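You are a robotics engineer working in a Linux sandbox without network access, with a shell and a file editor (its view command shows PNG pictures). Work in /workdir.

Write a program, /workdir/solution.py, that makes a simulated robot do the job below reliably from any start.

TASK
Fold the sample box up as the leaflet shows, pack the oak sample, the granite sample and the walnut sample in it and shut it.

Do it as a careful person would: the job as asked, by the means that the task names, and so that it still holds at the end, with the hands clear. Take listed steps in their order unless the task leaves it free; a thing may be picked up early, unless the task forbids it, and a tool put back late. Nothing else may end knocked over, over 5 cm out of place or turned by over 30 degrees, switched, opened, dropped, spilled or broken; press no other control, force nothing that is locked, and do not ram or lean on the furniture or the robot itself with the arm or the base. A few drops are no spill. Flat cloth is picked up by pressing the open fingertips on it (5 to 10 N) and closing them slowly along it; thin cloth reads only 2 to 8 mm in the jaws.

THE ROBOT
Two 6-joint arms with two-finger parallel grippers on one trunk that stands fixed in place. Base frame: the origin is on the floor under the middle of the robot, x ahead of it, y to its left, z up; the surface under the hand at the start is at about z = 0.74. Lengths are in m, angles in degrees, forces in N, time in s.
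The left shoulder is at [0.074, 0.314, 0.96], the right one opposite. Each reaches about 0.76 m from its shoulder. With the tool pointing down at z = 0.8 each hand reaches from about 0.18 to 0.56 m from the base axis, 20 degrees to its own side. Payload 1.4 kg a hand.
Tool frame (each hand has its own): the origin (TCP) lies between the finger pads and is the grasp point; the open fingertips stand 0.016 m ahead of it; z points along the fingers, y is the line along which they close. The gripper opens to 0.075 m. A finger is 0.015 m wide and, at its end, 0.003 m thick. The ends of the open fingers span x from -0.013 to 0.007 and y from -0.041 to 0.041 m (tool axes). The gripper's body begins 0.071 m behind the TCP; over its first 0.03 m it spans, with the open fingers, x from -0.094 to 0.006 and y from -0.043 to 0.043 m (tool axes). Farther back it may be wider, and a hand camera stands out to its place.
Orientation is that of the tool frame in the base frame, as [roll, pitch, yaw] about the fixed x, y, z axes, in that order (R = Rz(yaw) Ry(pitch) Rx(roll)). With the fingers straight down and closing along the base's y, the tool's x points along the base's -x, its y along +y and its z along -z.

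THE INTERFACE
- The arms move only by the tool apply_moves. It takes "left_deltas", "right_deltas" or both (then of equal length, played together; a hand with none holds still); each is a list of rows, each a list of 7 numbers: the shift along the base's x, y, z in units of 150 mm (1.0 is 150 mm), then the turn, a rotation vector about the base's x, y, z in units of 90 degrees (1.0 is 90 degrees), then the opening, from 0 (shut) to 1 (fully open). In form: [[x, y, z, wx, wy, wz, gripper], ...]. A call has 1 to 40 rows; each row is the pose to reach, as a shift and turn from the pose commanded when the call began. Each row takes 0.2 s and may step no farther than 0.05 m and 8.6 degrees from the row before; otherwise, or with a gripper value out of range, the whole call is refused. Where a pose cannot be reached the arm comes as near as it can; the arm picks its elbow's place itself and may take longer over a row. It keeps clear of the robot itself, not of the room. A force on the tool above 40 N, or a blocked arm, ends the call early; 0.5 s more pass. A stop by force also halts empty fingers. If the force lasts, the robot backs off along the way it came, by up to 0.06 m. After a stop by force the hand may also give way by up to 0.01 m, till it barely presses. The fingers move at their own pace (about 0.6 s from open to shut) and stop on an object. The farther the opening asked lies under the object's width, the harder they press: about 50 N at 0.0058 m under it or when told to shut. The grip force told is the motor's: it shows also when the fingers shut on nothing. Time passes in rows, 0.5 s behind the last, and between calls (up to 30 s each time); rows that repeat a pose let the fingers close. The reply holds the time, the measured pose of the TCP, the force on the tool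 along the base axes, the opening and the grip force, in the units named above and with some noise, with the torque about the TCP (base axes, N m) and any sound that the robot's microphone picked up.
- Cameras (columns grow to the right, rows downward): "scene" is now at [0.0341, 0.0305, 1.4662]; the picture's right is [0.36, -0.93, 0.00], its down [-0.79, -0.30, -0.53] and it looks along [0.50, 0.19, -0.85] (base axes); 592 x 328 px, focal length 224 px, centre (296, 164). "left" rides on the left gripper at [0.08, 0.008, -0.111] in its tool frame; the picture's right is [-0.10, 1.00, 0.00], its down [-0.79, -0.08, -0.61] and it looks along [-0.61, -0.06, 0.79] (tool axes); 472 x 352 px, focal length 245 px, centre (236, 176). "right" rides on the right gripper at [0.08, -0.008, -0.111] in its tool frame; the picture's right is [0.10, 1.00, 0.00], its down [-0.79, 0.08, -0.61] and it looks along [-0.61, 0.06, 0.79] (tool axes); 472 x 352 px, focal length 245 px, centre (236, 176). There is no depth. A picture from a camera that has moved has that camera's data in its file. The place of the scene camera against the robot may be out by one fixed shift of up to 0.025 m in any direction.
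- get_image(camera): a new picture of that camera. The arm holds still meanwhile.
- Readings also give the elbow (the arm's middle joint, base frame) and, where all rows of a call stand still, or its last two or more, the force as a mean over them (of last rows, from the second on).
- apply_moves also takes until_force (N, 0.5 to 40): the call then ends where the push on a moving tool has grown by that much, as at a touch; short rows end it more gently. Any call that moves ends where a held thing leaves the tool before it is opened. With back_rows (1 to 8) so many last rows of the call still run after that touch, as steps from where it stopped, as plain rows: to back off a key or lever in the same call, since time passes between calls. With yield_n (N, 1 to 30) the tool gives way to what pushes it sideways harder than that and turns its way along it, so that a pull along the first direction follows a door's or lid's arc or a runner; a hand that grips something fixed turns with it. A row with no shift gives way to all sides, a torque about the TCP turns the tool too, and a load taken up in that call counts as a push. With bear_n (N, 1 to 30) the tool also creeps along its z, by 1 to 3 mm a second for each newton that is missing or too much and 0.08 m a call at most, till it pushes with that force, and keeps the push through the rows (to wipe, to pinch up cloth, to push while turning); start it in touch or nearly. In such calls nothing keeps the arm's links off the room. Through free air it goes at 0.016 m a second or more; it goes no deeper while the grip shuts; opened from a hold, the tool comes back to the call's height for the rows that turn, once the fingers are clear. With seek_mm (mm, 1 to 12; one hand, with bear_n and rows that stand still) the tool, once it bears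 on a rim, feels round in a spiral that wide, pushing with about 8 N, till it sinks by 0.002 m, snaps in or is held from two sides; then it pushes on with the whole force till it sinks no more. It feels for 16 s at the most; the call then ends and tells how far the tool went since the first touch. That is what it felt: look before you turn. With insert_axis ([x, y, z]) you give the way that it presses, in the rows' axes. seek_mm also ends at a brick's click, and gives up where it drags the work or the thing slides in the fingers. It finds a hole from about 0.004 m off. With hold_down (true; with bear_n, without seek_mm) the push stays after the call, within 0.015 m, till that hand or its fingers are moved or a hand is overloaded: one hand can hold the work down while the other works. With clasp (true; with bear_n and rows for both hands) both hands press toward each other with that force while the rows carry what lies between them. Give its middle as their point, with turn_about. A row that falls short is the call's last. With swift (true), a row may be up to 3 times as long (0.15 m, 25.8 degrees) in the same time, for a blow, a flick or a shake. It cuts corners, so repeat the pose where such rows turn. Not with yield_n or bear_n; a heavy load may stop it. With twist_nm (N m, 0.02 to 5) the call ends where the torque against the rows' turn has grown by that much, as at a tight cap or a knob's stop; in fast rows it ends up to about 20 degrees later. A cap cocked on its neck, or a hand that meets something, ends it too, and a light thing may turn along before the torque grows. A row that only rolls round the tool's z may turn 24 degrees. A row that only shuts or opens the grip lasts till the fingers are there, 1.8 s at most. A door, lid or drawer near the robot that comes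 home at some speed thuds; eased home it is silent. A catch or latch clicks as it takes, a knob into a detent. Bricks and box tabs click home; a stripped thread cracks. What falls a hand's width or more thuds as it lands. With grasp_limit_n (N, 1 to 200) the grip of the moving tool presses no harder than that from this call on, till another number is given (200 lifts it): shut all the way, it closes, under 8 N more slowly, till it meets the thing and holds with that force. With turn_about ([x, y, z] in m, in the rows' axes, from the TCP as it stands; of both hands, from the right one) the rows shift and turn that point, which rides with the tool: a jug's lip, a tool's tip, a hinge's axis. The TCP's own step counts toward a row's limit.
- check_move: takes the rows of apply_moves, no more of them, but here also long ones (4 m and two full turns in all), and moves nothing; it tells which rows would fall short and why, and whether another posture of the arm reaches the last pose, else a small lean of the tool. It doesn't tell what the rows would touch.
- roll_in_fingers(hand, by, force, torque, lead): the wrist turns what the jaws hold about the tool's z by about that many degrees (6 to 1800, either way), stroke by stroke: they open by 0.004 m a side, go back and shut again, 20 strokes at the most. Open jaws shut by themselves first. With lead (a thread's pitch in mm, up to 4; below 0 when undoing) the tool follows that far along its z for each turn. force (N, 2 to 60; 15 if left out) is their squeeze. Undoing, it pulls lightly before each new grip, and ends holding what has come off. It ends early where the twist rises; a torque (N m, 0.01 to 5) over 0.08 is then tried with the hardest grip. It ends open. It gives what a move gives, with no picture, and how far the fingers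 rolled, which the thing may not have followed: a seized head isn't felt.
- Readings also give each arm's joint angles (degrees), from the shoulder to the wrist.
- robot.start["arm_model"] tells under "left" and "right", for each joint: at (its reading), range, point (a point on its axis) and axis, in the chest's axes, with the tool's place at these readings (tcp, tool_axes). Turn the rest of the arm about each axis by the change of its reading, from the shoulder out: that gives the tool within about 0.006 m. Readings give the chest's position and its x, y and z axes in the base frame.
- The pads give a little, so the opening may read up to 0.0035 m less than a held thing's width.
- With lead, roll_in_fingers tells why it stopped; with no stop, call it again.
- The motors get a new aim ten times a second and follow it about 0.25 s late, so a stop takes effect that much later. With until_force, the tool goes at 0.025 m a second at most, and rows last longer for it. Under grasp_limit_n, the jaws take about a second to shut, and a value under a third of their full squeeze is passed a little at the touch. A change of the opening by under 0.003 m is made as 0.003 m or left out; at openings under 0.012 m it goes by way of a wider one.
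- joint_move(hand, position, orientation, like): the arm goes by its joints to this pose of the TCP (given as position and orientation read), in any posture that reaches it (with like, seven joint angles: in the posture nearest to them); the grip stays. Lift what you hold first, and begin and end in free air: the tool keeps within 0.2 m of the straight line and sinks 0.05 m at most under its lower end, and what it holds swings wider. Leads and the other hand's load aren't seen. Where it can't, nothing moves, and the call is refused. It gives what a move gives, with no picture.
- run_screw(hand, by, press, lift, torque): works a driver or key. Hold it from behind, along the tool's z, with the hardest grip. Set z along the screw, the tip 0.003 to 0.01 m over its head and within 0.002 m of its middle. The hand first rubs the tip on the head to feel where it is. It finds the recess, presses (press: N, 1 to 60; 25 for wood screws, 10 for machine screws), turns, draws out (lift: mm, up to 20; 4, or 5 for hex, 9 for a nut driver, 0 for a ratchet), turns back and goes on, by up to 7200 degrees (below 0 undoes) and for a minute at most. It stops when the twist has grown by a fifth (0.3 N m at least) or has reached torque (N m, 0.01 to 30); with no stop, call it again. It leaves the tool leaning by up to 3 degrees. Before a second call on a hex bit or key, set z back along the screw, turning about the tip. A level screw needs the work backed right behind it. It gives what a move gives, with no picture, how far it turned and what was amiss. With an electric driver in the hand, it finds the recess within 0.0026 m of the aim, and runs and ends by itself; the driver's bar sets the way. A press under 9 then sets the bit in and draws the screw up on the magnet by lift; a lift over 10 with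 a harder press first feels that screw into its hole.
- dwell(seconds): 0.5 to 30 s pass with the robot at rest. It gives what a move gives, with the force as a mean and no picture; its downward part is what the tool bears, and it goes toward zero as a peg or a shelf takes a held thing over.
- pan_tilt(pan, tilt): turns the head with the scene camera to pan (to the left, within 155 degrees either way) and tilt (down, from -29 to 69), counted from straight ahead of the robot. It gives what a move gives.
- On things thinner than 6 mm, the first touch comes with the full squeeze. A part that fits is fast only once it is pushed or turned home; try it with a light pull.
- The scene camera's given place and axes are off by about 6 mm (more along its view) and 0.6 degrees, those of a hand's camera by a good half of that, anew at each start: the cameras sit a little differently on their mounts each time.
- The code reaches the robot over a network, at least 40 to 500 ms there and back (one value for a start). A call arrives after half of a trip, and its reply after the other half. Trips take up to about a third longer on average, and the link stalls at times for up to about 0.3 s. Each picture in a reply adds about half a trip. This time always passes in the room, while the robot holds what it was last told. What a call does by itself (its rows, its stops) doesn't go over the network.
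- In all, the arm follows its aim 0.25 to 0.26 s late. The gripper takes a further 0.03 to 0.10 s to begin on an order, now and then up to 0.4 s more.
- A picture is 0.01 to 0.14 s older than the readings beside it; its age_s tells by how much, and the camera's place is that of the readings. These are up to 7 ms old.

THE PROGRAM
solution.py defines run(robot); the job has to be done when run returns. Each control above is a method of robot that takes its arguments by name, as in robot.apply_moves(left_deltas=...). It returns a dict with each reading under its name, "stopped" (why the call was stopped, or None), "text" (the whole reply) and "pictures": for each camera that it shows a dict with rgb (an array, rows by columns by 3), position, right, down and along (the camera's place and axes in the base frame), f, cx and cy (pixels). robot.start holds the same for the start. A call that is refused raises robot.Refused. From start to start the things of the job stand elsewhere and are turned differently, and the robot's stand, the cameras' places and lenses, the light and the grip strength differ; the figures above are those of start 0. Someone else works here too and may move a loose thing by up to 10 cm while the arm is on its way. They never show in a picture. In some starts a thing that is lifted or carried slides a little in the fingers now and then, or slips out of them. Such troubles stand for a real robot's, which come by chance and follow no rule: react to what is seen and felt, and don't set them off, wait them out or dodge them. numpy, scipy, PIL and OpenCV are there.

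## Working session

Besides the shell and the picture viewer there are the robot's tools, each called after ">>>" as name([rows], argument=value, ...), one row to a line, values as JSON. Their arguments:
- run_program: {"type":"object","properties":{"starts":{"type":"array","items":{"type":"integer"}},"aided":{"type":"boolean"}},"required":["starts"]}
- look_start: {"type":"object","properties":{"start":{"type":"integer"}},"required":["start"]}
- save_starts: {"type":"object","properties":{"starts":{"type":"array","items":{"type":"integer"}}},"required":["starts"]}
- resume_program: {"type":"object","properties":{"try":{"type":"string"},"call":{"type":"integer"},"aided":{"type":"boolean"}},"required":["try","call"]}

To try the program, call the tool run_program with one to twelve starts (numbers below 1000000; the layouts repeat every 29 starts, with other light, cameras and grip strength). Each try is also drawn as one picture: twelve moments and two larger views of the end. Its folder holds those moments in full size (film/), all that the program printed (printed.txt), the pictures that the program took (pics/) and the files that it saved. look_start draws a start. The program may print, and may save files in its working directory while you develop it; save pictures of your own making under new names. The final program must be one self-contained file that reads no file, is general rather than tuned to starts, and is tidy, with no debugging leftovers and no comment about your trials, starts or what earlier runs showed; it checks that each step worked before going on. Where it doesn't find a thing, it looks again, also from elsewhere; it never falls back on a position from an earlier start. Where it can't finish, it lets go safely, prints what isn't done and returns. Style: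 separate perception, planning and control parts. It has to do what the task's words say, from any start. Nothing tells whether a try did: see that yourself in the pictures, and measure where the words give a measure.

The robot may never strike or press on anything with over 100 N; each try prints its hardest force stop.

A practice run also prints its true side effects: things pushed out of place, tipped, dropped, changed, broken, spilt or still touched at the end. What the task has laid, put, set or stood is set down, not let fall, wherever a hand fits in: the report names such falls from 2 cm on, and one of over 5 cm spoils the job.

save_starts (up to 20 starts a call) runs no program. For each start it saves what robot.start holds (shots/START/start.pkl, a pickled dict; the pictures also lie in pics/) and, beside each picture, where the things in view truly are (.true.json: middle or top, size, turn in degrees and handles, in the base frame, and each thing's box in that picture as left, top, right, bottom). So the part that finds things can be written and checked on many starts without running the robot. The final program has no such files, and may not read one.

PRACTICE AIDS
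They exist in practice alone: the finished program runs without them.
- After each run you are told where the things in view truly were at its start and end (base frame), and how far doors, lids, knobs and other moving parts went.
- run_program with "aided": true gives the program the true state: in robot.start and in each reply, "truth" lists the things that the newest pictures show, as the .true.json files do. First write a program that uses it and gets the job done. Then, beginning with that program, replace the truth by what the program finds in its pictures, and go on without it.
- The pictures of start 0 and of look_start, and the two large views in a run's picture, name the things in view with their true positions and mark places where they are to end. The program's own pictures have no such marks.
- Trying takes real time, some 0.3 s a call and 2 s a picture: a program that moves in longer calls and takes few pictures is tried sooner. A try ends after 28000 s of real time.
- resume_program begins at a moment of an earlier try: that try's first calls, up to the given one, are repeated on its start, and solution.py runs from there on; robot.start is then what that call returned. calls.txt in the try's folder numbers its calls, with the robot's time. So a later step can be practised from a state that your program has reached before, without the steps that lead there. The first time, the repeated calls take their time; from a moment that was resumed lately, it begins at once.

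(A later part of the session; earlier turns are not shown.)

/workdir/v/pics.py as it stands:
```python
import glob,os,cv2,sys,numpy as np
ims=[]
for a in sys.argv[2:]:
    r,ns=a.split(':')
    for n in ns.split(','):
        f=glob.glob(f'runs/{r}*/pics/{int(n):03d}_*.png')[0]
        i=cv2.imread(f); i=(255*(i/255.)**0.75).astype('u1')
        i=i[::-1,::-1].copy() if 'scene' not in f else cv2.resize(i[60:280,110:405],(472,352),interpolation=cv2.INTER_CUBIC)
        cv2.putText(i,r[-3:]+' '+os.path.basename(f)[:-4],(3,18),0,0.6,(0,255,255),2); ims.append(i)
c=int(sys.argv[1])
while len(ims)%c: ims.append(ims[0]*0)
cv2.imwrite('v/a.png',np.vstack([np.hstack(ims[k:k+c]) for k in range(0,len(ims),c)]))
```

```bash
cd /workdir && cat prog/p6_job.py
```

```text
# ---------------------------------------------------------------------------------------------
# The job. Each step begins with what is known of the box, and looks at what it has done.
# ---------------------------------------------------------------------------------------------

ROLLED = {'front': 90, 'top': 90, 'inner': 90, ('side', 1): 91, ('side', -1): 91,
          ('front ear', 1): 90, ('front ear', -1): 90}
# The front wall is rolled, or has sprung back with its inner wall little or much bent.
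FRONT_GUESSES = [(ROLLED, {}),
                 ({'front': 45, 'top': 45, 'inner': 5}, {'front': (12, 60), 'inner': (-21, 30)}),
                 ({'front': 45, 'top': 50, 'inner': 60}, {'front': (12, 60), 'inner': (30, 75)})]
SPRUNG = {'back': 45, 'lid': 40, 'tuck': 60}
SHUT = {'back': 88, 'lid': 92, 'tuck': 90}
FAINT, CLEAR = 0.22, 0.38


def sprung_back(top):
    """The angle at which a crease comes to rest after it has been bent to top."""
    return top * ramp(top, [90, 120, 160], [0.45, 0.52, 0.56])


class Job:
    def __init__(self, rig):
        self.rig, self.left, self.right = rig, rig.left, rig.right
        self.box, self.bench, self.guesses, self.packed = Box(None, {}), None, [], []
        self.holding, self.way_back = False, []
        self.shirt, self.peel_places = None, [60, 0, 100]

    def steps(self):
        return [('finding the blank', self.get_ready),
                ('folding up the far side', self.fold_far_side),
                ('folding up the near side', self.fold_near_side),
                ('folding in the front ears', lambda: self.fold_ears('front ear')),
                ('rolling over the front wall', self.roll_front_wall),
                ('locking the front wall', self.lock_front_wall),
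                ('folding in the back ears', lambda: self.fold_ears('back ear')),
                ('folding up the back wall', self.fold_back_wall),
                ('folding the wings and the tuck flap', self.fold_lid_flaps),
                ('setting the box out for packing', self.set_out),
                ('packing the oak sample', lambda: self.pack('oak')),
                ('packing the granite sample', lambda: self.pack('granite')),
                ('packing the walnut sample', lambda: self.pack('walnut')),
                ('shutting the lid', self.shut)]

    # --- keeping track of the box ---

    def angle(self, name):
        return self.box.angles.get(name, 0)

    def headroom(self):
        """How high over the table the fingertips pass everything."""
        if self.box.pose is None:
            return 150
        top = 1000 * (np.concatenate(corners(self.box))[:, 2].max() - TABLE)
        return max(100, top + 45) + 15 * any(arm.laden() for arm in self.rig.arms)

    def park(self, *arms):
        for arm in arms:
            self.rig.park(arm, self.headroom())

    def search(self, unsure={}):
        """Looks all over the table for the box, with the head."""
        self.let_go()
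        self.park(*self.rig.arms)
        for pan, tilt in HEAD_VIEWS:
            self.rig.call('pan_tilt', pan=pan, tilt=tilt)
            picture = self.rig.picture()
            fit = track_box([picture], find_box(picture, self.box.angles, unsure), unsure, 12)
            if convincing(fit) and (self.bench or find_bench(picture)):
                self.box = fit.box
                return picture
        raise Trouble('the box is nowhere to be seen')

    def view(self, arm, plans):
        plan = self.rig.choose(arm, plans, self.headroom())
        self.rig.travel(arm, plan[0].aims[0], self.headroom())
        return self.rig.picture(arm)

    def look(self, unsure={}, u=0, *others):
        """Looks at the box, about the point u of its middle line, and measures the unsure angles.

        others are further guesses: changed angles and their unsure ranges.
        """
        guesses = self.guesses or [({}, unsure), *others]
        for _ in range(2):
            point, yaw = apply(self.box.pose, [u / 1000, 0, 0]), heading(self.box.pose[:, 0])
            pictures = [self.view(self.right, survey_views(self.right.chain, point, yaw + by))
                        for by in (90, 0)]
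            fit = best_fit(pictures, [track_box(pictures, bent(self.box, angles), ranges)
                                      for angles, ranges in guesses])
            if convincing(fit):
                self.box = fit.box
                return
            self.search(unsure)
        raise Trouble('the box does not look as it should')

    def approach(self, arm, planner):
        """Brings the hand to the start of a plan, and makes sure that the box is still there."""
        sure = False
        for _ in range(4):
            plan = self.rig.choose(arm, planner(self.box), self.headroom())
            hover = plan[0].aims[0]
            self.rig.travel(arm, hover, max(self.headroom(), tip_height(hover) + 30))
            arm.trim()
            picture = self.rig.picture(arm)
            for sample in self.packed:
                picture.cover(picture.free, apply(self.box.pose @ sample, SAMPLE_CORNERS), 0)
            fit = refit_box([picture], self.box, 2, (6, 4, 3, 2))
            if fit.share > 0.4 and apart(fit.box.pose, self.box.pose)[0] < 6:
                return moved(plan, fit.box.pose @ inverse(self.box.pose))
            if sure:
                return plan
            before = self.box.pose
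            if arm is self.left:
                self.park(self.left)
                self.look()
                self.park(self.right)
            else:
                self.look()
            sure = apart(before, self.box.pose)[0] < 6
        raise Trouble('the box keeps moving')

    def work(self, planner):
        """Carries out a plan with the right hand, and tells whether it went to its end."""
        plan = self.approach(self.right, planner)
        try:
            self.rig.perform(self.right, plan)
        except Halted:
            self.rig.back_off(self.right)
            return False
        return True

    # --- getting ready ---

    def calibrate(self, arm, point, slack):
        """Calibrates an arm from those of its views that it can get to."""
        pictures = []
        for view in CALIBRATION_VIEWS[arm.name]:
            with contextlib.suppress(Trouble):
                plan = self.rig.choose(arm, calibration_views(arm.chain, point, view))
                self.rig.travel(arm, plan[0].aims[0])
                pictures.append(self.rig.picture(arm))
        self.park(arm)
        return calibrate_arm(arm.nominal, pictures, self.box, slack)

    def get_ready(self):
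        """Finds the blank and the bench, and calibrates the right arm and the head on the blank."""
        self.search()
        before = self.box.pose
        result = self.calibrate(self.right, before[:3, 3], 20)
        picture = self.search()
        if result is None or apart(before, self.box.pose)[0] > 8:
            raise Trouble('the right hand sees the blank unclearly')
        offsets, self.box = result
        self.right.correct(offsets)
        self.rig.head_error = picture.error(fit_camera(picture, self.box, 40).cameras[0])
        picture.correct(self.rig.head_error)
        self.bench = find_bench(picture)
        if self.bench is None:
            raise Trouble('the edges of the table are not seen')
        if under_shirt(self.box, self.bench) is not None:
            self.shirt = self.bench

    def calibrate_left(self):
        self.park(self.right)
        result = self.calibrate(self.left, apply(self.box.pose, [0.13, 0, 0]), 0.7)
        before = self.box.pose
        self.look()
        if result is None or apart(before, self.box.pose)[0] > 5:
            raise Trouble('the left hand sees the box unclearly')
        self.left.correct(result[0])

    # --- placing and holding the box ---

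    def slide_to(self, goal, slack=15):
        for _ in range(4):
            distance, angle = apart(self.box.pose, goal)
            if distance < slack and angle < 6:
                return
            self.let_go()
            planner = drag_plans if self.angle('floor') > 10 else slide_plans
            if self.work(lambda box: planner(box, goal)):
                self.box = Box(goal, self.box.angles)
            self.look()
        raise Trouble('the box does not slide to its place')

    def tug_loose(self, pulls, braces, way):
        """The hands pull apart, stage by stage. Tells whether what held them has come loose."""
        left, right = self.rig.arms
        start = (left.T - right.T)[:3, 3]
        with contextlib.suppress(Halted):
            for (step, force), pull, brace in zip(TUGS, pulls, braces):
                stretch = 1000 * way @ ((left.T - right.T)[:3, 3] - start)
                pull = pull._replace(T=shift(*(stretch + step) * way) @ pull.T)
                self.rig.move({left: [pull], right: [brace]}, 15, 2)
                if force > 15 and way @ (right.load - left.load)[:3] < 12:
                    return True
        return 1000 * way @ ((left.T - right.T)[:3, 3] - start) > 170

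    def peel(self, aside):
        """The right hand holds the blank, and the left one peels the shirt off it."""
        shirt, (left, right) = self.shirt, self.rig.arms
        x, y, _ = under_shirt(self.box, shirt)
        x += aside / 1000 * np.sign(shirt.shirt_front + shirt.shirt_back - 2 * x)
        point = np.array([x, shirt.shirt + 0.045, TABLE])
        clear = max(1000 * (y - self.bench.shirt) + 35, 0)
        hold = self.approach(right, lambda box: brace_plans(box, point, clear))
        self.rig.perform(right, hold[:3])
        way, astray = -unit(hold[3].aims[0].force), 1000 * (shirt.shirt - self.bench.shirt)
        pinch = self.rig.choose(left, pinch_plans(point, way, astray))
        self.rig.travel(left, pinch[0].aims[0], self.headroom())
        self.rig.perform(left, pinch[:4])
        loose = self.tug_loose(pinch[4].aims, hold[3].aims, way)
        leave = moved(hold[4:], shift(y=0 if loose else clear))
        self.rig.move({left: [Aim(left.T, 0)], right: leave[0].aims[:1]})
        try:
            self.rig.perform(left, pinch[5:])
        except Halted:
            self.rig.back_off(left)
        self.rig.perform(right, leave)

    def free_from_shirt(self):
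        """Keeps a blank that was tucked into the shirt's edge from taking the shirt along."""
        while self.shirt and under_shirt(self.box, self.shirt) is not None:
            if not self.peel_places:
                raise Trouble('the blank is caught in the shirt')
            self.peel(self.peel_places.pop(0))
            self.shirt = find_bench(self.search()) or self.shirt
            self.look()
        self.shirt = None

    def hold_lid(self):
        if self.left.mount is None:
            self.calibrate_left()
        if self.left.adrift:
            self.let_go()
        if not self.holding:
            plan = self.approach(self.left, lambda box: hold_plans(self.left.chain, box))
            self.holding = True
            self.rig.perform(self.left, plan)

    def let_go(self):
        if self.holding:
            self.holding = False
            self.rig.move({self.left: [lifted(self.left.last.aim, h) for h in (0, 40)]}, 15)
            self.park(self.left)

    # --- folding ---

    def fold_flap(self, name, top, enough, middle, flip, u):
        """Overbends a flap, pass by pass, till it stays up far enough.

        middle is the place along its crease, flip the camera's side and u where to look.
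        """
        for count in range(9):
            start = self.angle(name)
            if start >= enough:
                return
            pinch = Pinch(name, start, top, count % 3 if start < 9 else 0)
            self.work(lambda box: pinch.plans(box, middle, flip))
            unsure = {name: (pinch.start - 6, max(start, sprung_back(pinch.top)) + 25)}
            if pinch.top > 90:
                unsure.update({ear: (-45, 10) for ear in NAMES if PANELS[ear].parent == name})
            self.look(unsure, u)
            if start > enough - 12:
                top += 2
        if self.angle(name) < enough - 4:
            raise Trouble('a flap does not stay up')

    def fold_far_side(self):
        """The side is first raised where the blank lies, to have a handle for sliding it."""
        self.fold_flap(('side', -1), 132, 56, 0, -1, 0)
        self.free_from_shirt()
        self.slide_to(place_for_sides(self.bench), 25)
        self.fold_flap(('side', -1), 157, 84, 0, -1, 0)

    def fold_near_side(self):
        self.slide_to(place_for_sides(self.bench), 25)
        self.fold_flap(('side', 1), 157, 84, 0, 1, 0)

    def steady(self, slack):
        """Has the box in its place for the walls, with the left hand on its lid."""
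        self.slide_to(place_for_walls(self.bench), slack)
        self.hold_lid()

    def fold_ears(self, kind):
        self.steady(15)
        for name in (kind, 1), (kind, -1):
            for top in (158, 162, 166, 170):
                if self.angle(name) < 76:
                    self.steady(20)
                    unsure = {name: (self.angle(name) - 10, 115), ('side', name[1]): (75, 100)}
                    self.work(lambda box: ear_plans(self.right.chain, box, name, top))
                    self.look(unsure, 40 if kind == 'back ear' else -40)
            if self.angle(name) < 76:
                raise Trouble('an ear does not stay in')

    def raise_front_wall(self):
        for _ in range(4):
            self.steady(22)
            if self.angle('top') + self.angle('inner') > 33:
                return
            self.work(lambda box: front_plans(box, raise_plan))
            self.box = bent(self.box, {'front': 45, 'top': 42, 'inner': 3})
            self.look({'front': (0, 66), 'top': (0, 66)}, -50, ({'top': 0}, {'front': (0, 66)}))
        raise Trouble('the front wall does not stay up')

    def roll_front_wall(self):
        """From now on and till its tabs are home, the wall may spring open at any time."""
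        for _ in range(5):
            if self.angle('front') > 80:
                return
            self.raise_front_wall()
            self.work(lambda box: front_plans(box, roll_plan))
            self.guesses = FRONT_GUESSES
            self.look(u=-30)
        raise Trouble('the inner wall does not stay in')

    def lock_front_wall(self):
        for _ in range(4):
            self.roll_front_wall()
            self.hold_lid()
            self.work(click_plans)
            self.look(u=-30)
            if self.angle('front') > 80:
                if 'click' in self.rig.sounds:
                    self.guesses = []
                    return
                self.work(seat_plans)
                self.look(u=-30)
        raise Trouble('the tabs do not click home')

    def fold_back_wall(self):
        """Leaves the lid flat on the table, with the tray tipped up on the creased back wall."""
        self.let_go()
        for top in (92, 92, 96):
            if self.angle('floor') > 28:
                return
            self.work(lambda box: back_wall_plans(box, top))
            self.box = bent(self.box, {'floor': 40, 'back': 0})
            self.look({'floor': (0, 60)}, 110, ({'floor': 0, 'back': 40}, {'back': (0, 60)}))
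        if self.angle('floor') <= 28:
            raise Trouble('the back wall does not stay up')

    def fold_lid_flaps(self):
        self.slide_to(shift(5, -10) @ place_for_walls(self.bench), 18)
        for s in (1, -1):
            self.fold_flap(('wing', s), 166, 90, 208, s, 200)
        self.fold_flap('tuck', 120, 55, 30, 1, 240)

    def set_out(self):
        """Sets the tray on its floor where both hands reach it."""
        goal = place_for_packing(self.bench)
        for _ in range(4):
            distance, angle = apart(self.box.pose, goal)
            if distance < 22 and angle < 8 and self.angle('floor') < 4:
                return
            opening = self.angle('floor') + self.angle('back')
            if self.work(lambda box: carry_plans(box, goal)):
                self.box = Box(goal, self.box.angles)
            self.box = bent(self.box, {'floor': 0, 'back': opening})
            self.look({'back': (20, 60)}, 40, ({'floor': opening, 'back': 0}, {'floor': (20, 60)}))
        raise Trouble('the box does not stand where it should')

    # --- packing and shutting ---

    def only(self, arm):
        """Takes the other hand out of the way."""
        self.park(self.left if arm is self.right else self.right)
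        return arm

    def nearer_hand(self, point):
        return self.left if point[1] > 0 else self.right

    def peer(self, point, asides=(0, 30, -30)):
        """A close picture of a point."""
        arm = self.only(self.nearer_hand(point))
        return self.view(arm, sample_views(arm.chain, point, asides))

    def locate(self, name, points):
        """Looks about one point after the other. What may be the sample gets a second look."""
        kind, best = name if name == 'oak' else MATERIAL[name], Sample(None, FAINT)
        others = [self.box.pose @ sample for sample in self.packed]
        for point in points:
            first = self.peer(point)
            guess = find_sample(first, kind, point, others)
            if guess.score > best.score and at_hand(guess.pose[:3, 3]):
                pictures = [first, self.peer(guess.pose[:3, 3], (35, -35, 20, -20, 0))]
                sample = match_sample(pictures, kind, guess.pose, 30, span(0, 6, 3),
                                      (-BOARD, 0, 6, 12, 18, 24), others=others)
                best = max(best, sample, key=lambda s: s.score)
            if best.score > CLEAR:
                break
        if best.pose is None:
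            raise Trouble(f'the {name} sample is nowhere to be seen')
        return best

    def hand_for(self, sample):
        """The hand that takes a sample most easily and can also put it in, if there is one."""
        def first(plans):
            return next((plan for plan in plans if within_reach(arm.chain, arm.last.q, plan)), None)

        for most, arm in itertools.product((1, 3, 6, 9, 15, np.inf), (self.right, self.left)):
            plan = first(pick_plans(arm.chain, self.box, sample, most))
            if plan and first(put_plans(arm.chain, self.box, held_pose(plan, sample), self.packed)):
                return arm
        return None

    def draw_near(self, arm, sample):
        plan = self.rig.choose(arm, draw_plans(arm.chain, sample), self.headroom())
        self.rig.travel(arm, plan[0].aims[0], self.headroom())
        self.rig.perform(arm, plan)

    def pick_up(self, arm, material, sample, sure):
        """Returns where the sample lies in the tool frame, or None if it has not been taken."""
        plan = self.rig.choose(arm, pick_plans(arm.chain, self.box, sample), self.headroom())
        self.rig.travel(arm, plan[0].aims[0], self.headroom())
        arm.trim()
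        picture = self.rig.picture(arm)
        seen = match_sample([picture], material, sample, 20, span(0, 6, 2), span(3, 12, 3))
        there = seen.score > FAINT and np.linalg.norm((seen.pose - sample)[:2, 3]) < 0.017
        if not (there or sure):
            return None
        aimed = moved(plan, seen.pose @ inverse(sample)) if there else plan
        self.rig.perform(arm, aimed[:2])
        take, lift = moved(aimed[2:], shift(z=arm.held_up() + 4 - FEEL))
        self.way_back = [lift.aims[-1], lift.aims[0], take.aims[-1]]
        self.rig.perform(arm, [take])
        if not arm.laden():
            self.rig.back_off(arm)
            return None
        self.rig.perform(arm, [lift])
        return held_pose(plan, sample)

    def put_in(self, arm, material, held):
        """Sets the sample down in the tray, and returns where it is seen or else was felt to be."""
        plan = self.approach(arm, lambda box: put_plans(arm.chain, box, held, self.packed))
        self.rig.perform(arm, plan[:2])
        felt = arm.laden() and abs(arm.held_up()) < 8
        self.rig.perform(arm, plan[2:])
        place = plan[1].aims[0].T @ held
        place = on_table(*place[:2, 3], heading(place[:, 0]), place[2, 3])
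        picture = self.peer((place + self.box.pose)[:3, 3] / 2)
        seen = match_sample([picture], material, place, 24, span(0, 15, 3), pull=0.002)
        return seen if seen.score > FAINT else Sample(place, CLEAR * felt)

    def put_back(self, arm):
        """Frees a hand after trouble. A sample in its jaws goes back to where it came from."""
        if arm.laden() and self.way_back:
            with contextlib.suppress(Halted):
                self.rig.travel(arm, self.way_back[0], self.headroom())
                self.rig.move({arm: self.way_back[1:]}, 8, 2)
        self.rig.back_off(arm)

    def fetch(self, material, sample, sure):
        """Takes a sample to the tray, or at least nearer. Returns what is then known of it."""
        able = self.hand_for(sample)
        arm = self.only(able or self.nearer_hand(sample[:3, 3]))
        try:
            if not able:
                self.draw_near(arm, sample)
            elif (held := self.pick_up(arm, material, sample, sure)) is not None:
                return self.put_in(arm, material, held)
        except Trouble:
            self.put_back(arm)
            sample = arm.T
            self.park(self.left)
            self.look({'back': (0, 60)}, 40)
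        return Sample(sample, 0)

    def pack(self, name):
        """A sample that has been moved or has slipped is first sought where it was last."""
        last = []
        for _ in range(7):
            sample = self.locate(name, last + SEARCH_POINTS)
            sure = sample.score > CLEAR and any(
                np.linalg.norm(point[:2] - sample.pose[:2, 3]) < 0.008 for point in last)
            if not in_tray(self.box, sample.pose):
                sample = self.fetch(MATERIAL[name], sample.pose, sure)
            if sample.score > FAINT and in_tray(self.box, sample.pose):
                self.packed.append(inverse(self.box.pose) @ sample.pose)
                return
            last = [np.r_[sample.pose[:2, 3], TABLE]]
        raise Trouble(f'the {name} sample does not get into the tray')

    def shut(self):
        for _ in range(4):
            self.only(self.right)
            plans = {self.right: self.approach(self.right, tuck_plans),
                     self.left: self.rig.choose(self.left, lid_plans(self.box), self.headroom())}
            self.rig.travel(self.left, plans[self.left][0].aims[0], self.headroom())
            try:
                self.rig.perform_together(plans)
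            except Halted:
                for arm in plans:
                    self.rig.back_off(arm)
            self.park(self.left)
            self.box = bent(self.box, SPRUNG)
            self.look({'back': (25, 90), 'lid': (0, 90)}, 0, (SHUT, {'lid': (66, 96)}))
            if self.angle('back') > 80 and self.angle('back') + self.angle('lid') > 170:
                return
        raise Trouble('the lid does not stay shut')

    # --- trouble ---

    def withdraw(self):
        """Lets go of everything and takes the hands away."""
        self.let_go()
        for arm in self.rig.arms:
            if arm.last.aim.width < 1 < arm.width:
                self.put_back(arm)
        self.park(*self.rig.arms)

    def attempt(self, step):
        """Does a step. After trouble it clears the view, looks anew and tries again."""
        for left in (2, 1, 0):
            try:
                return step()
            except Trouble as trouble:
                if not left:
                    raise
                print(f'Trying again, because {trouble}.')
                self.withdraw()
                if self.bench:
                    self.look()


def run(robot):
    job = Job(Rig(robot))
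    steps = job.steps()
    try:
        while steps:
            job.attempt(steps[0][1])
            del steps[0]
    except Trouble as trouble:
        print(f'Stopped because {trouble}. Not done: ' + ', '.join(what for what, _ in steps) + '.')
    try:
        job.withdraw()
    except Trouble as trouble:
        print(f'The hands are not parked, because {trouble}.')
```

```bash
cd /workdir && ls runs | tail -14 && python3 v/pics.py 4 112_start229:811,814,817,830,833,837,840,843,850 && cat runs/112_start229/printed.txt | tail -20
```

```text
110_start223
111_start212
112_start224
112_start225
112_start226
112_start227
112_start228
112_start229
112_start230
112_start231
112_start232
112_start233
112_start234
112_start235
Trying again, because a flap does not stay up.
```

View /workdir/v/a.png

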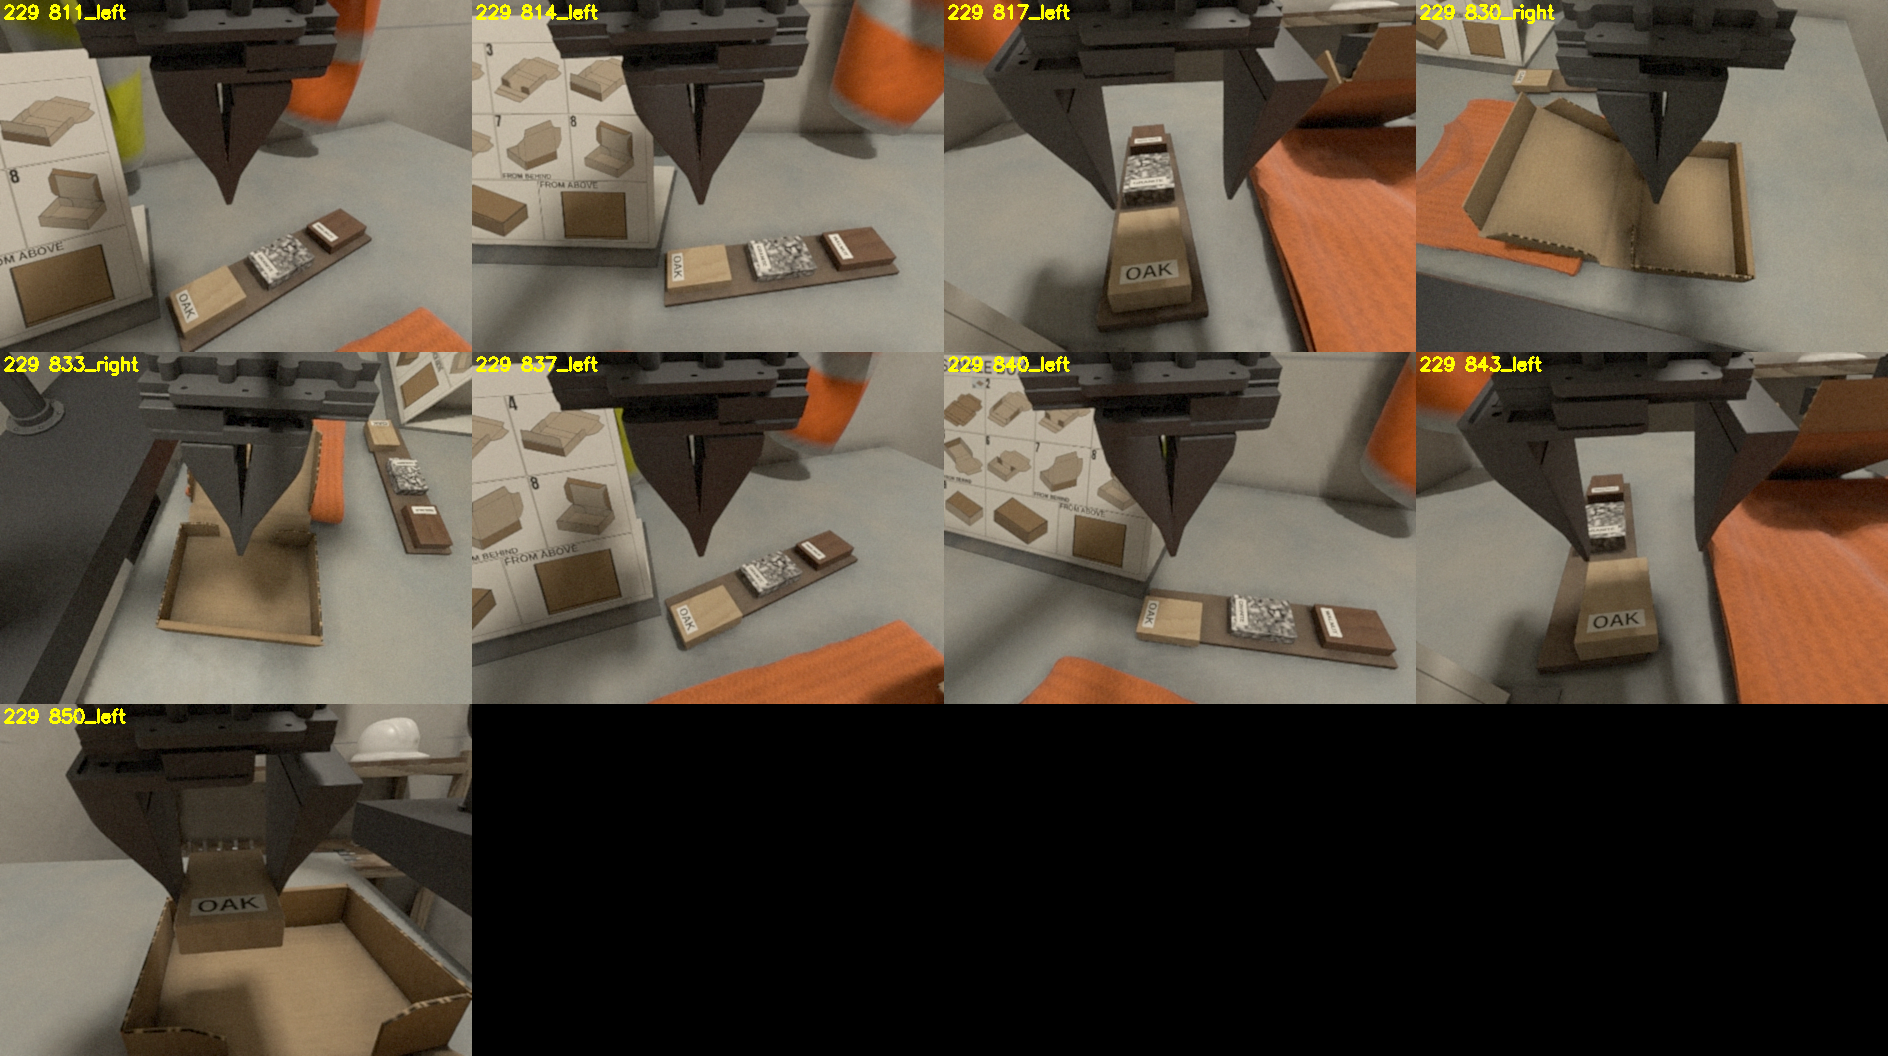

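```bash
cd /workdir && ls runs/112_start229/pics | grep png | awk -F_ '$1>850' | tr '\n' ' '; echo; sed -n '815,832p;841,1000p' runs/112_start229/calls.txt | cut -c1-110 | grep -iE "stop|force|image" | head -50; head -3 runs/112_start229/calls.txt; python3 v/pics.py 4 112_start232:981,984,987,990,993,1008,1011,1015,1018,1021,1024,1027
```

```text
859_right.png 863_left.png 866_left.png 869_left.png 876_left.png 884_right.png 888_left.png 892_right.png 896_left.png 907_right.png 910_right.png 914_left.png 921_left.png 929_right.png 932_right.png 947_right.png 950_right.png 
815 1631.6 s get_image
823 1649.2 s get_image
827 1655.5 s get_image
831 1663.5 s get_image
845 1692.9 s get_image
848 1696.0 s get_image
852 1706.1 s get_image
859 1720.3 s get_image
867 1738.6 s get_image
870 1742.8 s get_image
884 1781.6 s get_image
887 1786.0 s get_image
1 2.0 s apply_moves
2 4.7 s apply_moves
3 6.0 s pan_tiltTraceback (most recent call last):
  File "/workdir/v/pics.py", line 6, in <module>
    f=glob.glob(f'runs/{r}*/pics/{int(n):03d}_*.png')[0]
      ~~~~~~~~~~~~~~~~~~~~~~~~~~~~~~~~~~~~~~~~~~~~~~~^^^
IndexError: list index out of range
```

View /workdir/v/a.png

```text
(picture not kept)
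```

```bash
cd /workdir && grep -n "def pick_plans" -B48 -A110 prog/p4_plan.py
```

```text
497-    yield [Stroke([tips(up(T, 40)), tips(T)], 12),
498-           *(Stroke([tips(T, force=-press * Z)], hold=3, firm=True) for press in (8, 16, 24, 32)),
499-           Stroke([tips(T), tips(up(T, 40))])]
500-
501-
502-# --- packing ---
503-
504-FEEL = 10
505-PICK_PITCHES = 0, 10, 20, 27, 34, 40, 45, 48
506-SEARCH_POINTS = [np.array([x, y, TABLE]) for x in (0.6, 0.45, 0.3)
507-                 for y in (0.15, 0.35, -0.05, -0.25, -0.45)]
508-
509-
510-def at_hand(point):
511-    """Whether a point is near enough to a shoulder to be looked at closely."""
512-    return np.hypot(point[0] - 0.06, abs(point[1]) - 0.3) < 0.74
513-
514-
515-def sample_views(chain, point, asides):
516-    """Views in which a point lies well clear of the fingers, as steep as they can be."""
517-    for slant, aside in itertools.product((20, 28, 34, 40, 46, 52, 57), asides):
518-        camera = (pose(point) @ turn(Z, chain.bearing(pose(point)) + aside)
519-                  @ shift(-300 * sin(slant) / cos(slant), 0, 300) @ attitude(pitch=slant - 16))
520-        yield [Stroke([Aim(camera @ pose(-CAMERA), 0)])]
521-
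522-
523-def fouls(box, T, lowest):
524-    """Whether the gripper's body or the camera would touch the box or come too near the table."""
525-    middle, rays = T @ shift(z=-120), 1.05 * (BULK + [0, 0, 0.12])
526-    return (depths(inverse(middle) @ frames(box), rays).min() < 1
527-            or apply(T, BULK)[:, 2].min() < TABLE + lowest / 1000)
528-
529-
530-def clearance(points, aims):
531-    """About how near the fingers and the gripper's body come to any of these points."""
532-    def gap(aim):
533-        x, y, z = 1000 * apply(inverse(aim.T), points).T
534-        half = ramp(z, [-72, -52, 0, TIP], [62, *(aim.width / 2 + np.array([22, 6, 3]))])
535-        back = ramp(z, [-72, -52, 0, TIP], [-94, -66, -20, -5])
536-        return np.max([np.abs(y) - half, back - x, x - 12, z - TIP], 0).min()
537-
538-    return min(map(gap, aims))
539-
540-
541-def hovering(chain, aim, height):
542-    return Aim(pose(height / 3000 * chain.inward(aim.T)) @ up(aim.T, height), aim.width)
543-
544-
545:def pick_plans(chain, box, sample, most=np.inf):
546-    """Takes a sample across its width, in ways that are no more awkward than most.
547-
548-    The open fingers first feel for what it lies on. Far out, the hand is turned toward the
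549-    shoulder: it comes down by the sample's end, slides along its near side, and the jaws square it.
550-    """
551-    def jaws(width, along=0, across=0):
552-        height = 2 + 25 * sin(lean) + 7 * sin(pitch)
553-        return tips(foot @ shift(along - short, side * across, height)
554-                    @ attitude(side * skew, side * lean, pitch), width)
555-
556-    walled = (np.abs(inverse(box.pose) @ sample)[:2, 3] < [0.08, 0.1]).all()
557-    (high, low), edges, ways = (100, 70) if walled else (60, 28), rim(box), []
558-    off = wrap(2 * (chain.bearing(sample) - heading(sample[:, 0]))) / 2
559-    foot, side = pose(sample[:3, 3]) @ turn(Z, chain.bearing(sample) - off), np.sign(off)
560-    skews = [*itertools.product((0, 8, 15), (0, 10, 20)), (22, 5), (22, 12), (30, 6)]
561-    for (skew, short), pitch, lean in itertools.product(skews, PICK_PITCHES, (0, 5, 10)):
562-        awkward = (skew / 16) ** 2 + (short / 16) ** 2 + (pitch / 20 - 1) ** 2 + (lean / 6) ** 2
563-        shut, way_in = jaws(0), [jaws(min(66 + skew, OPEN))] * 2
564-        if skew > 20:
565-            back, snug = 48 - short - 37.5 * sin(skew), 37.5 * cos(skew) - 6 * sin(skew) - 25
566-            way_in = [jaws(OPEN, -back, -5), jaws(OPEN, -back, snug), jaws(OPEN, 0, snug)]
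567-        if awkward <= min(most, 9) and chain.spans(shut.T):
568-            above = [hovering(chain, way_in[0], high), lifted(way_in[0], low)]
569-            tight = 0 if walled else max(25 - clearance(edges, above + way_in), 0)
570-            ways.append((awkward + (tight / 6) ** 2, skew, above, way_in, shut))
571-    for awkward, skew, above, way_in, shut in sorted(ways, key=lambda way: way[0]):
572-        if awkward <= most and not fouls(box, shut.T, 34 if skew < 20 else 22):
573-            yield [Stroke(above), Stroke([lifted(way_in[0], -FEEL)], 8, 2),
574-                   Stroke([*way_in, *way_in[-1:] * 2, shut], 6, 3),
575-                   Stroke([lifted(shut, low - 13), hovering(chain, shut, high)], 12)]
576-
577-
578-def draw_plans(chain, sample):
579-    """Draws a sample that lies too far out a little toward the shoulder.
580-
581-    The fingertips hook over its far edge, or else press on it as far out as they can.
582-    """
583-    inward = chain.inward(sample) / 1000
584-    top = apply(sample, np.array([16 * np.sign(inward @ sample[:3, 0]), 0, SAMPLE_SIZE[2]]) / 1000)
585-    for beyond, lean in itertools.product((36, 28, 18, 8), (42, 48, 53, 57)):
586-        first, last = (pointing(top + (by - beyond) * inward, chain.bearing(sample), lean)
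587-                       for by in (0, 24))
588-        yield [Stroke([hovering(chain, tips(first), 60), tips(up(first, 18))]),
589-               Stroke([tips(first), tips(first, force=-4 * Z)], 6, 2),
590-               Stroke([tips(last, force=3 * unit(inward) - 4 * Z)], 4, 3),
591-               Stroke([tips(last), hovering(chain, tips(last), 60)], 12)]
592-
593-
594-def held_pose(plan, sample):
595-    """Where a sample lies in the tool frame once the jaws have squared it."""
596-    T = plan[2].aims[-1].T
597-    foot, normal = apply(inverse(T), sample[:3, 3]) * [1, 0, 1], unit(T[2, :3] * [1, 0, 1])
598-    return from_axes(foot, [np.cross(Y, normal), Y, normal])
599-
600-
601-def put_plans(chain, box, held, packed):
602-    """Sets a sample on the tray's floor beside those that are packed, or else on one of them.
603-
604-    These are given in the box frame. If the hand has to be pitched otherwise than it was, the
605-    sample turns in the loosened jaws.
606-    """
607-    def taken(v):
608-        return any(abs(1000 * other[1, 3] - v) < 44 for other in packed)
609-
610-    def awkward(way):
611-        v, u, _, change, lean = way
612-        return 30 * slots[v] + v / 19 + (u / 15) ** 2 + (change / 12) ** 2 + (lean / 6) ** 2
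613-
614-    slots = {v: taken(v) for v in (-57, 0, 57)}
615-    ways = itertools.product(slots, (-12, 0, 12, 24), (0, 180), (0, 8, -8, 16, -16, -24),
616-                             (0, 5, -5, 10, -10))
617-    for v, u, yaw, change, lean in sorted(ways, key=awkward):
618-        T = (box.pose @ shift(u, v, CARD + SAMPLE_SIZE[2] * slots[v]) @ turn(Z, yaw)
619-             @ turn(Y, -change) @ turn(X, lean) @ inverse(held))
620-        down, free = Aim(T, 0), Aim(T, 58)
621-        if chain.spans(T) and not fouls(box, T, 12):
622-            yield [Stroke([hovering(chain, down, 100), lifted(down, 70), lifted(down, 20)], 12),
623-                   Stroke([down, Aim(T, 0, -5 * Z)], 5, 2, 20), Stroke([down, free], hold=4),
624-                   Stroke([lifted(free, 62), hovering(chain, free, 100)], 15)]
625-
626-
627-def in_tray(box, sample):
628-    """Whether a sample lies in the tray, clear of where the lid's flaps will go."""
629-    points = 1000 * apply(inverse(box.pose) @ sample, SAMPLE_CORNERS)
630-    return (points > [-64, -94, -10]).all() and (points < [80, 94, 48]).all()
631-
632-
633-# --- shutting: the two hands' plans have their strokes side by side ---
634-
635-AJAR = 68
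636-
637-
638-def lid_plans(box):
639-    """The left fingertips push the lid over, and down once the tuck flap is in.
640-
641-    The more the lid points toward the robot, the less the hand slants, to keep clear of the body.
642-    """
643-    def on_lid(back, lid, push, clear=3):
644-        face, total = frame(bent(box, {'back': back, 'lid': lid}), 'lid'), back + lid
645-        point = apply(face, np.array([ramp(total, [40, 110], [245, 225]), 0, -clear]) / 1000)
646-        lean = ramp(total, [40, 90, 160], [70, 65, last])
647-        T = pointing(point, yaw - 180 + ramp(yaw, [90, 98], [12, -4]) + aside, lean)
648-        return tips(T, 0, push * face[:3, 2])
649-
650-    back, lid = min(box.angles['back'], 82), min(box.angles.get('lid', 0), AJAR - 10)
651-    yaw = heading(box.pose[:, 0])
652-    for aside, last in itertools.product((0, -8, 8, 16, -16), (42, 48)):
653-        first = on_lid(back, lid, 0, 22)
654-        behind = [Aim(first.T @ shift(z=-by), 0) for by in (70, 50)]
655-        upright = [on_lid(a, max(lid, (a - back) / 4), (a - back) / 30)
```

```bash
cd /workdir && ls runs/112_start232/pics | grep png | awk -F_ '$1>950 && $1<1060' | sort -n | tr '\n' ' '; N=$(ls runs/112_start232/pics | grep png | awk -F_ '$1>=981 && $1<1040{print $1}' | sort -n | head -11 | tr '\n' ',' | sed 's/,$//'); python3 v/pics.py 5 112_start229:863,866,869,876,884,888,892,896,914 112_start232:$N
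```

```text
952_left.png 955_left.png 958_left.png 961_left.png 969_left.png 977_right.png 981_left.png 984_left.png 987_left.png 990_left.png 993_left.png 1008_right.png 1011_right.png 1015_left.png 1019_left.png 1022_left.png 1025_left.png 1028_left.png 1031_left.png 1035_right.png 1038_right.png 1041_right.png 1045_left.png 1049_right.png 1053_left.png 1057_right.png 
```

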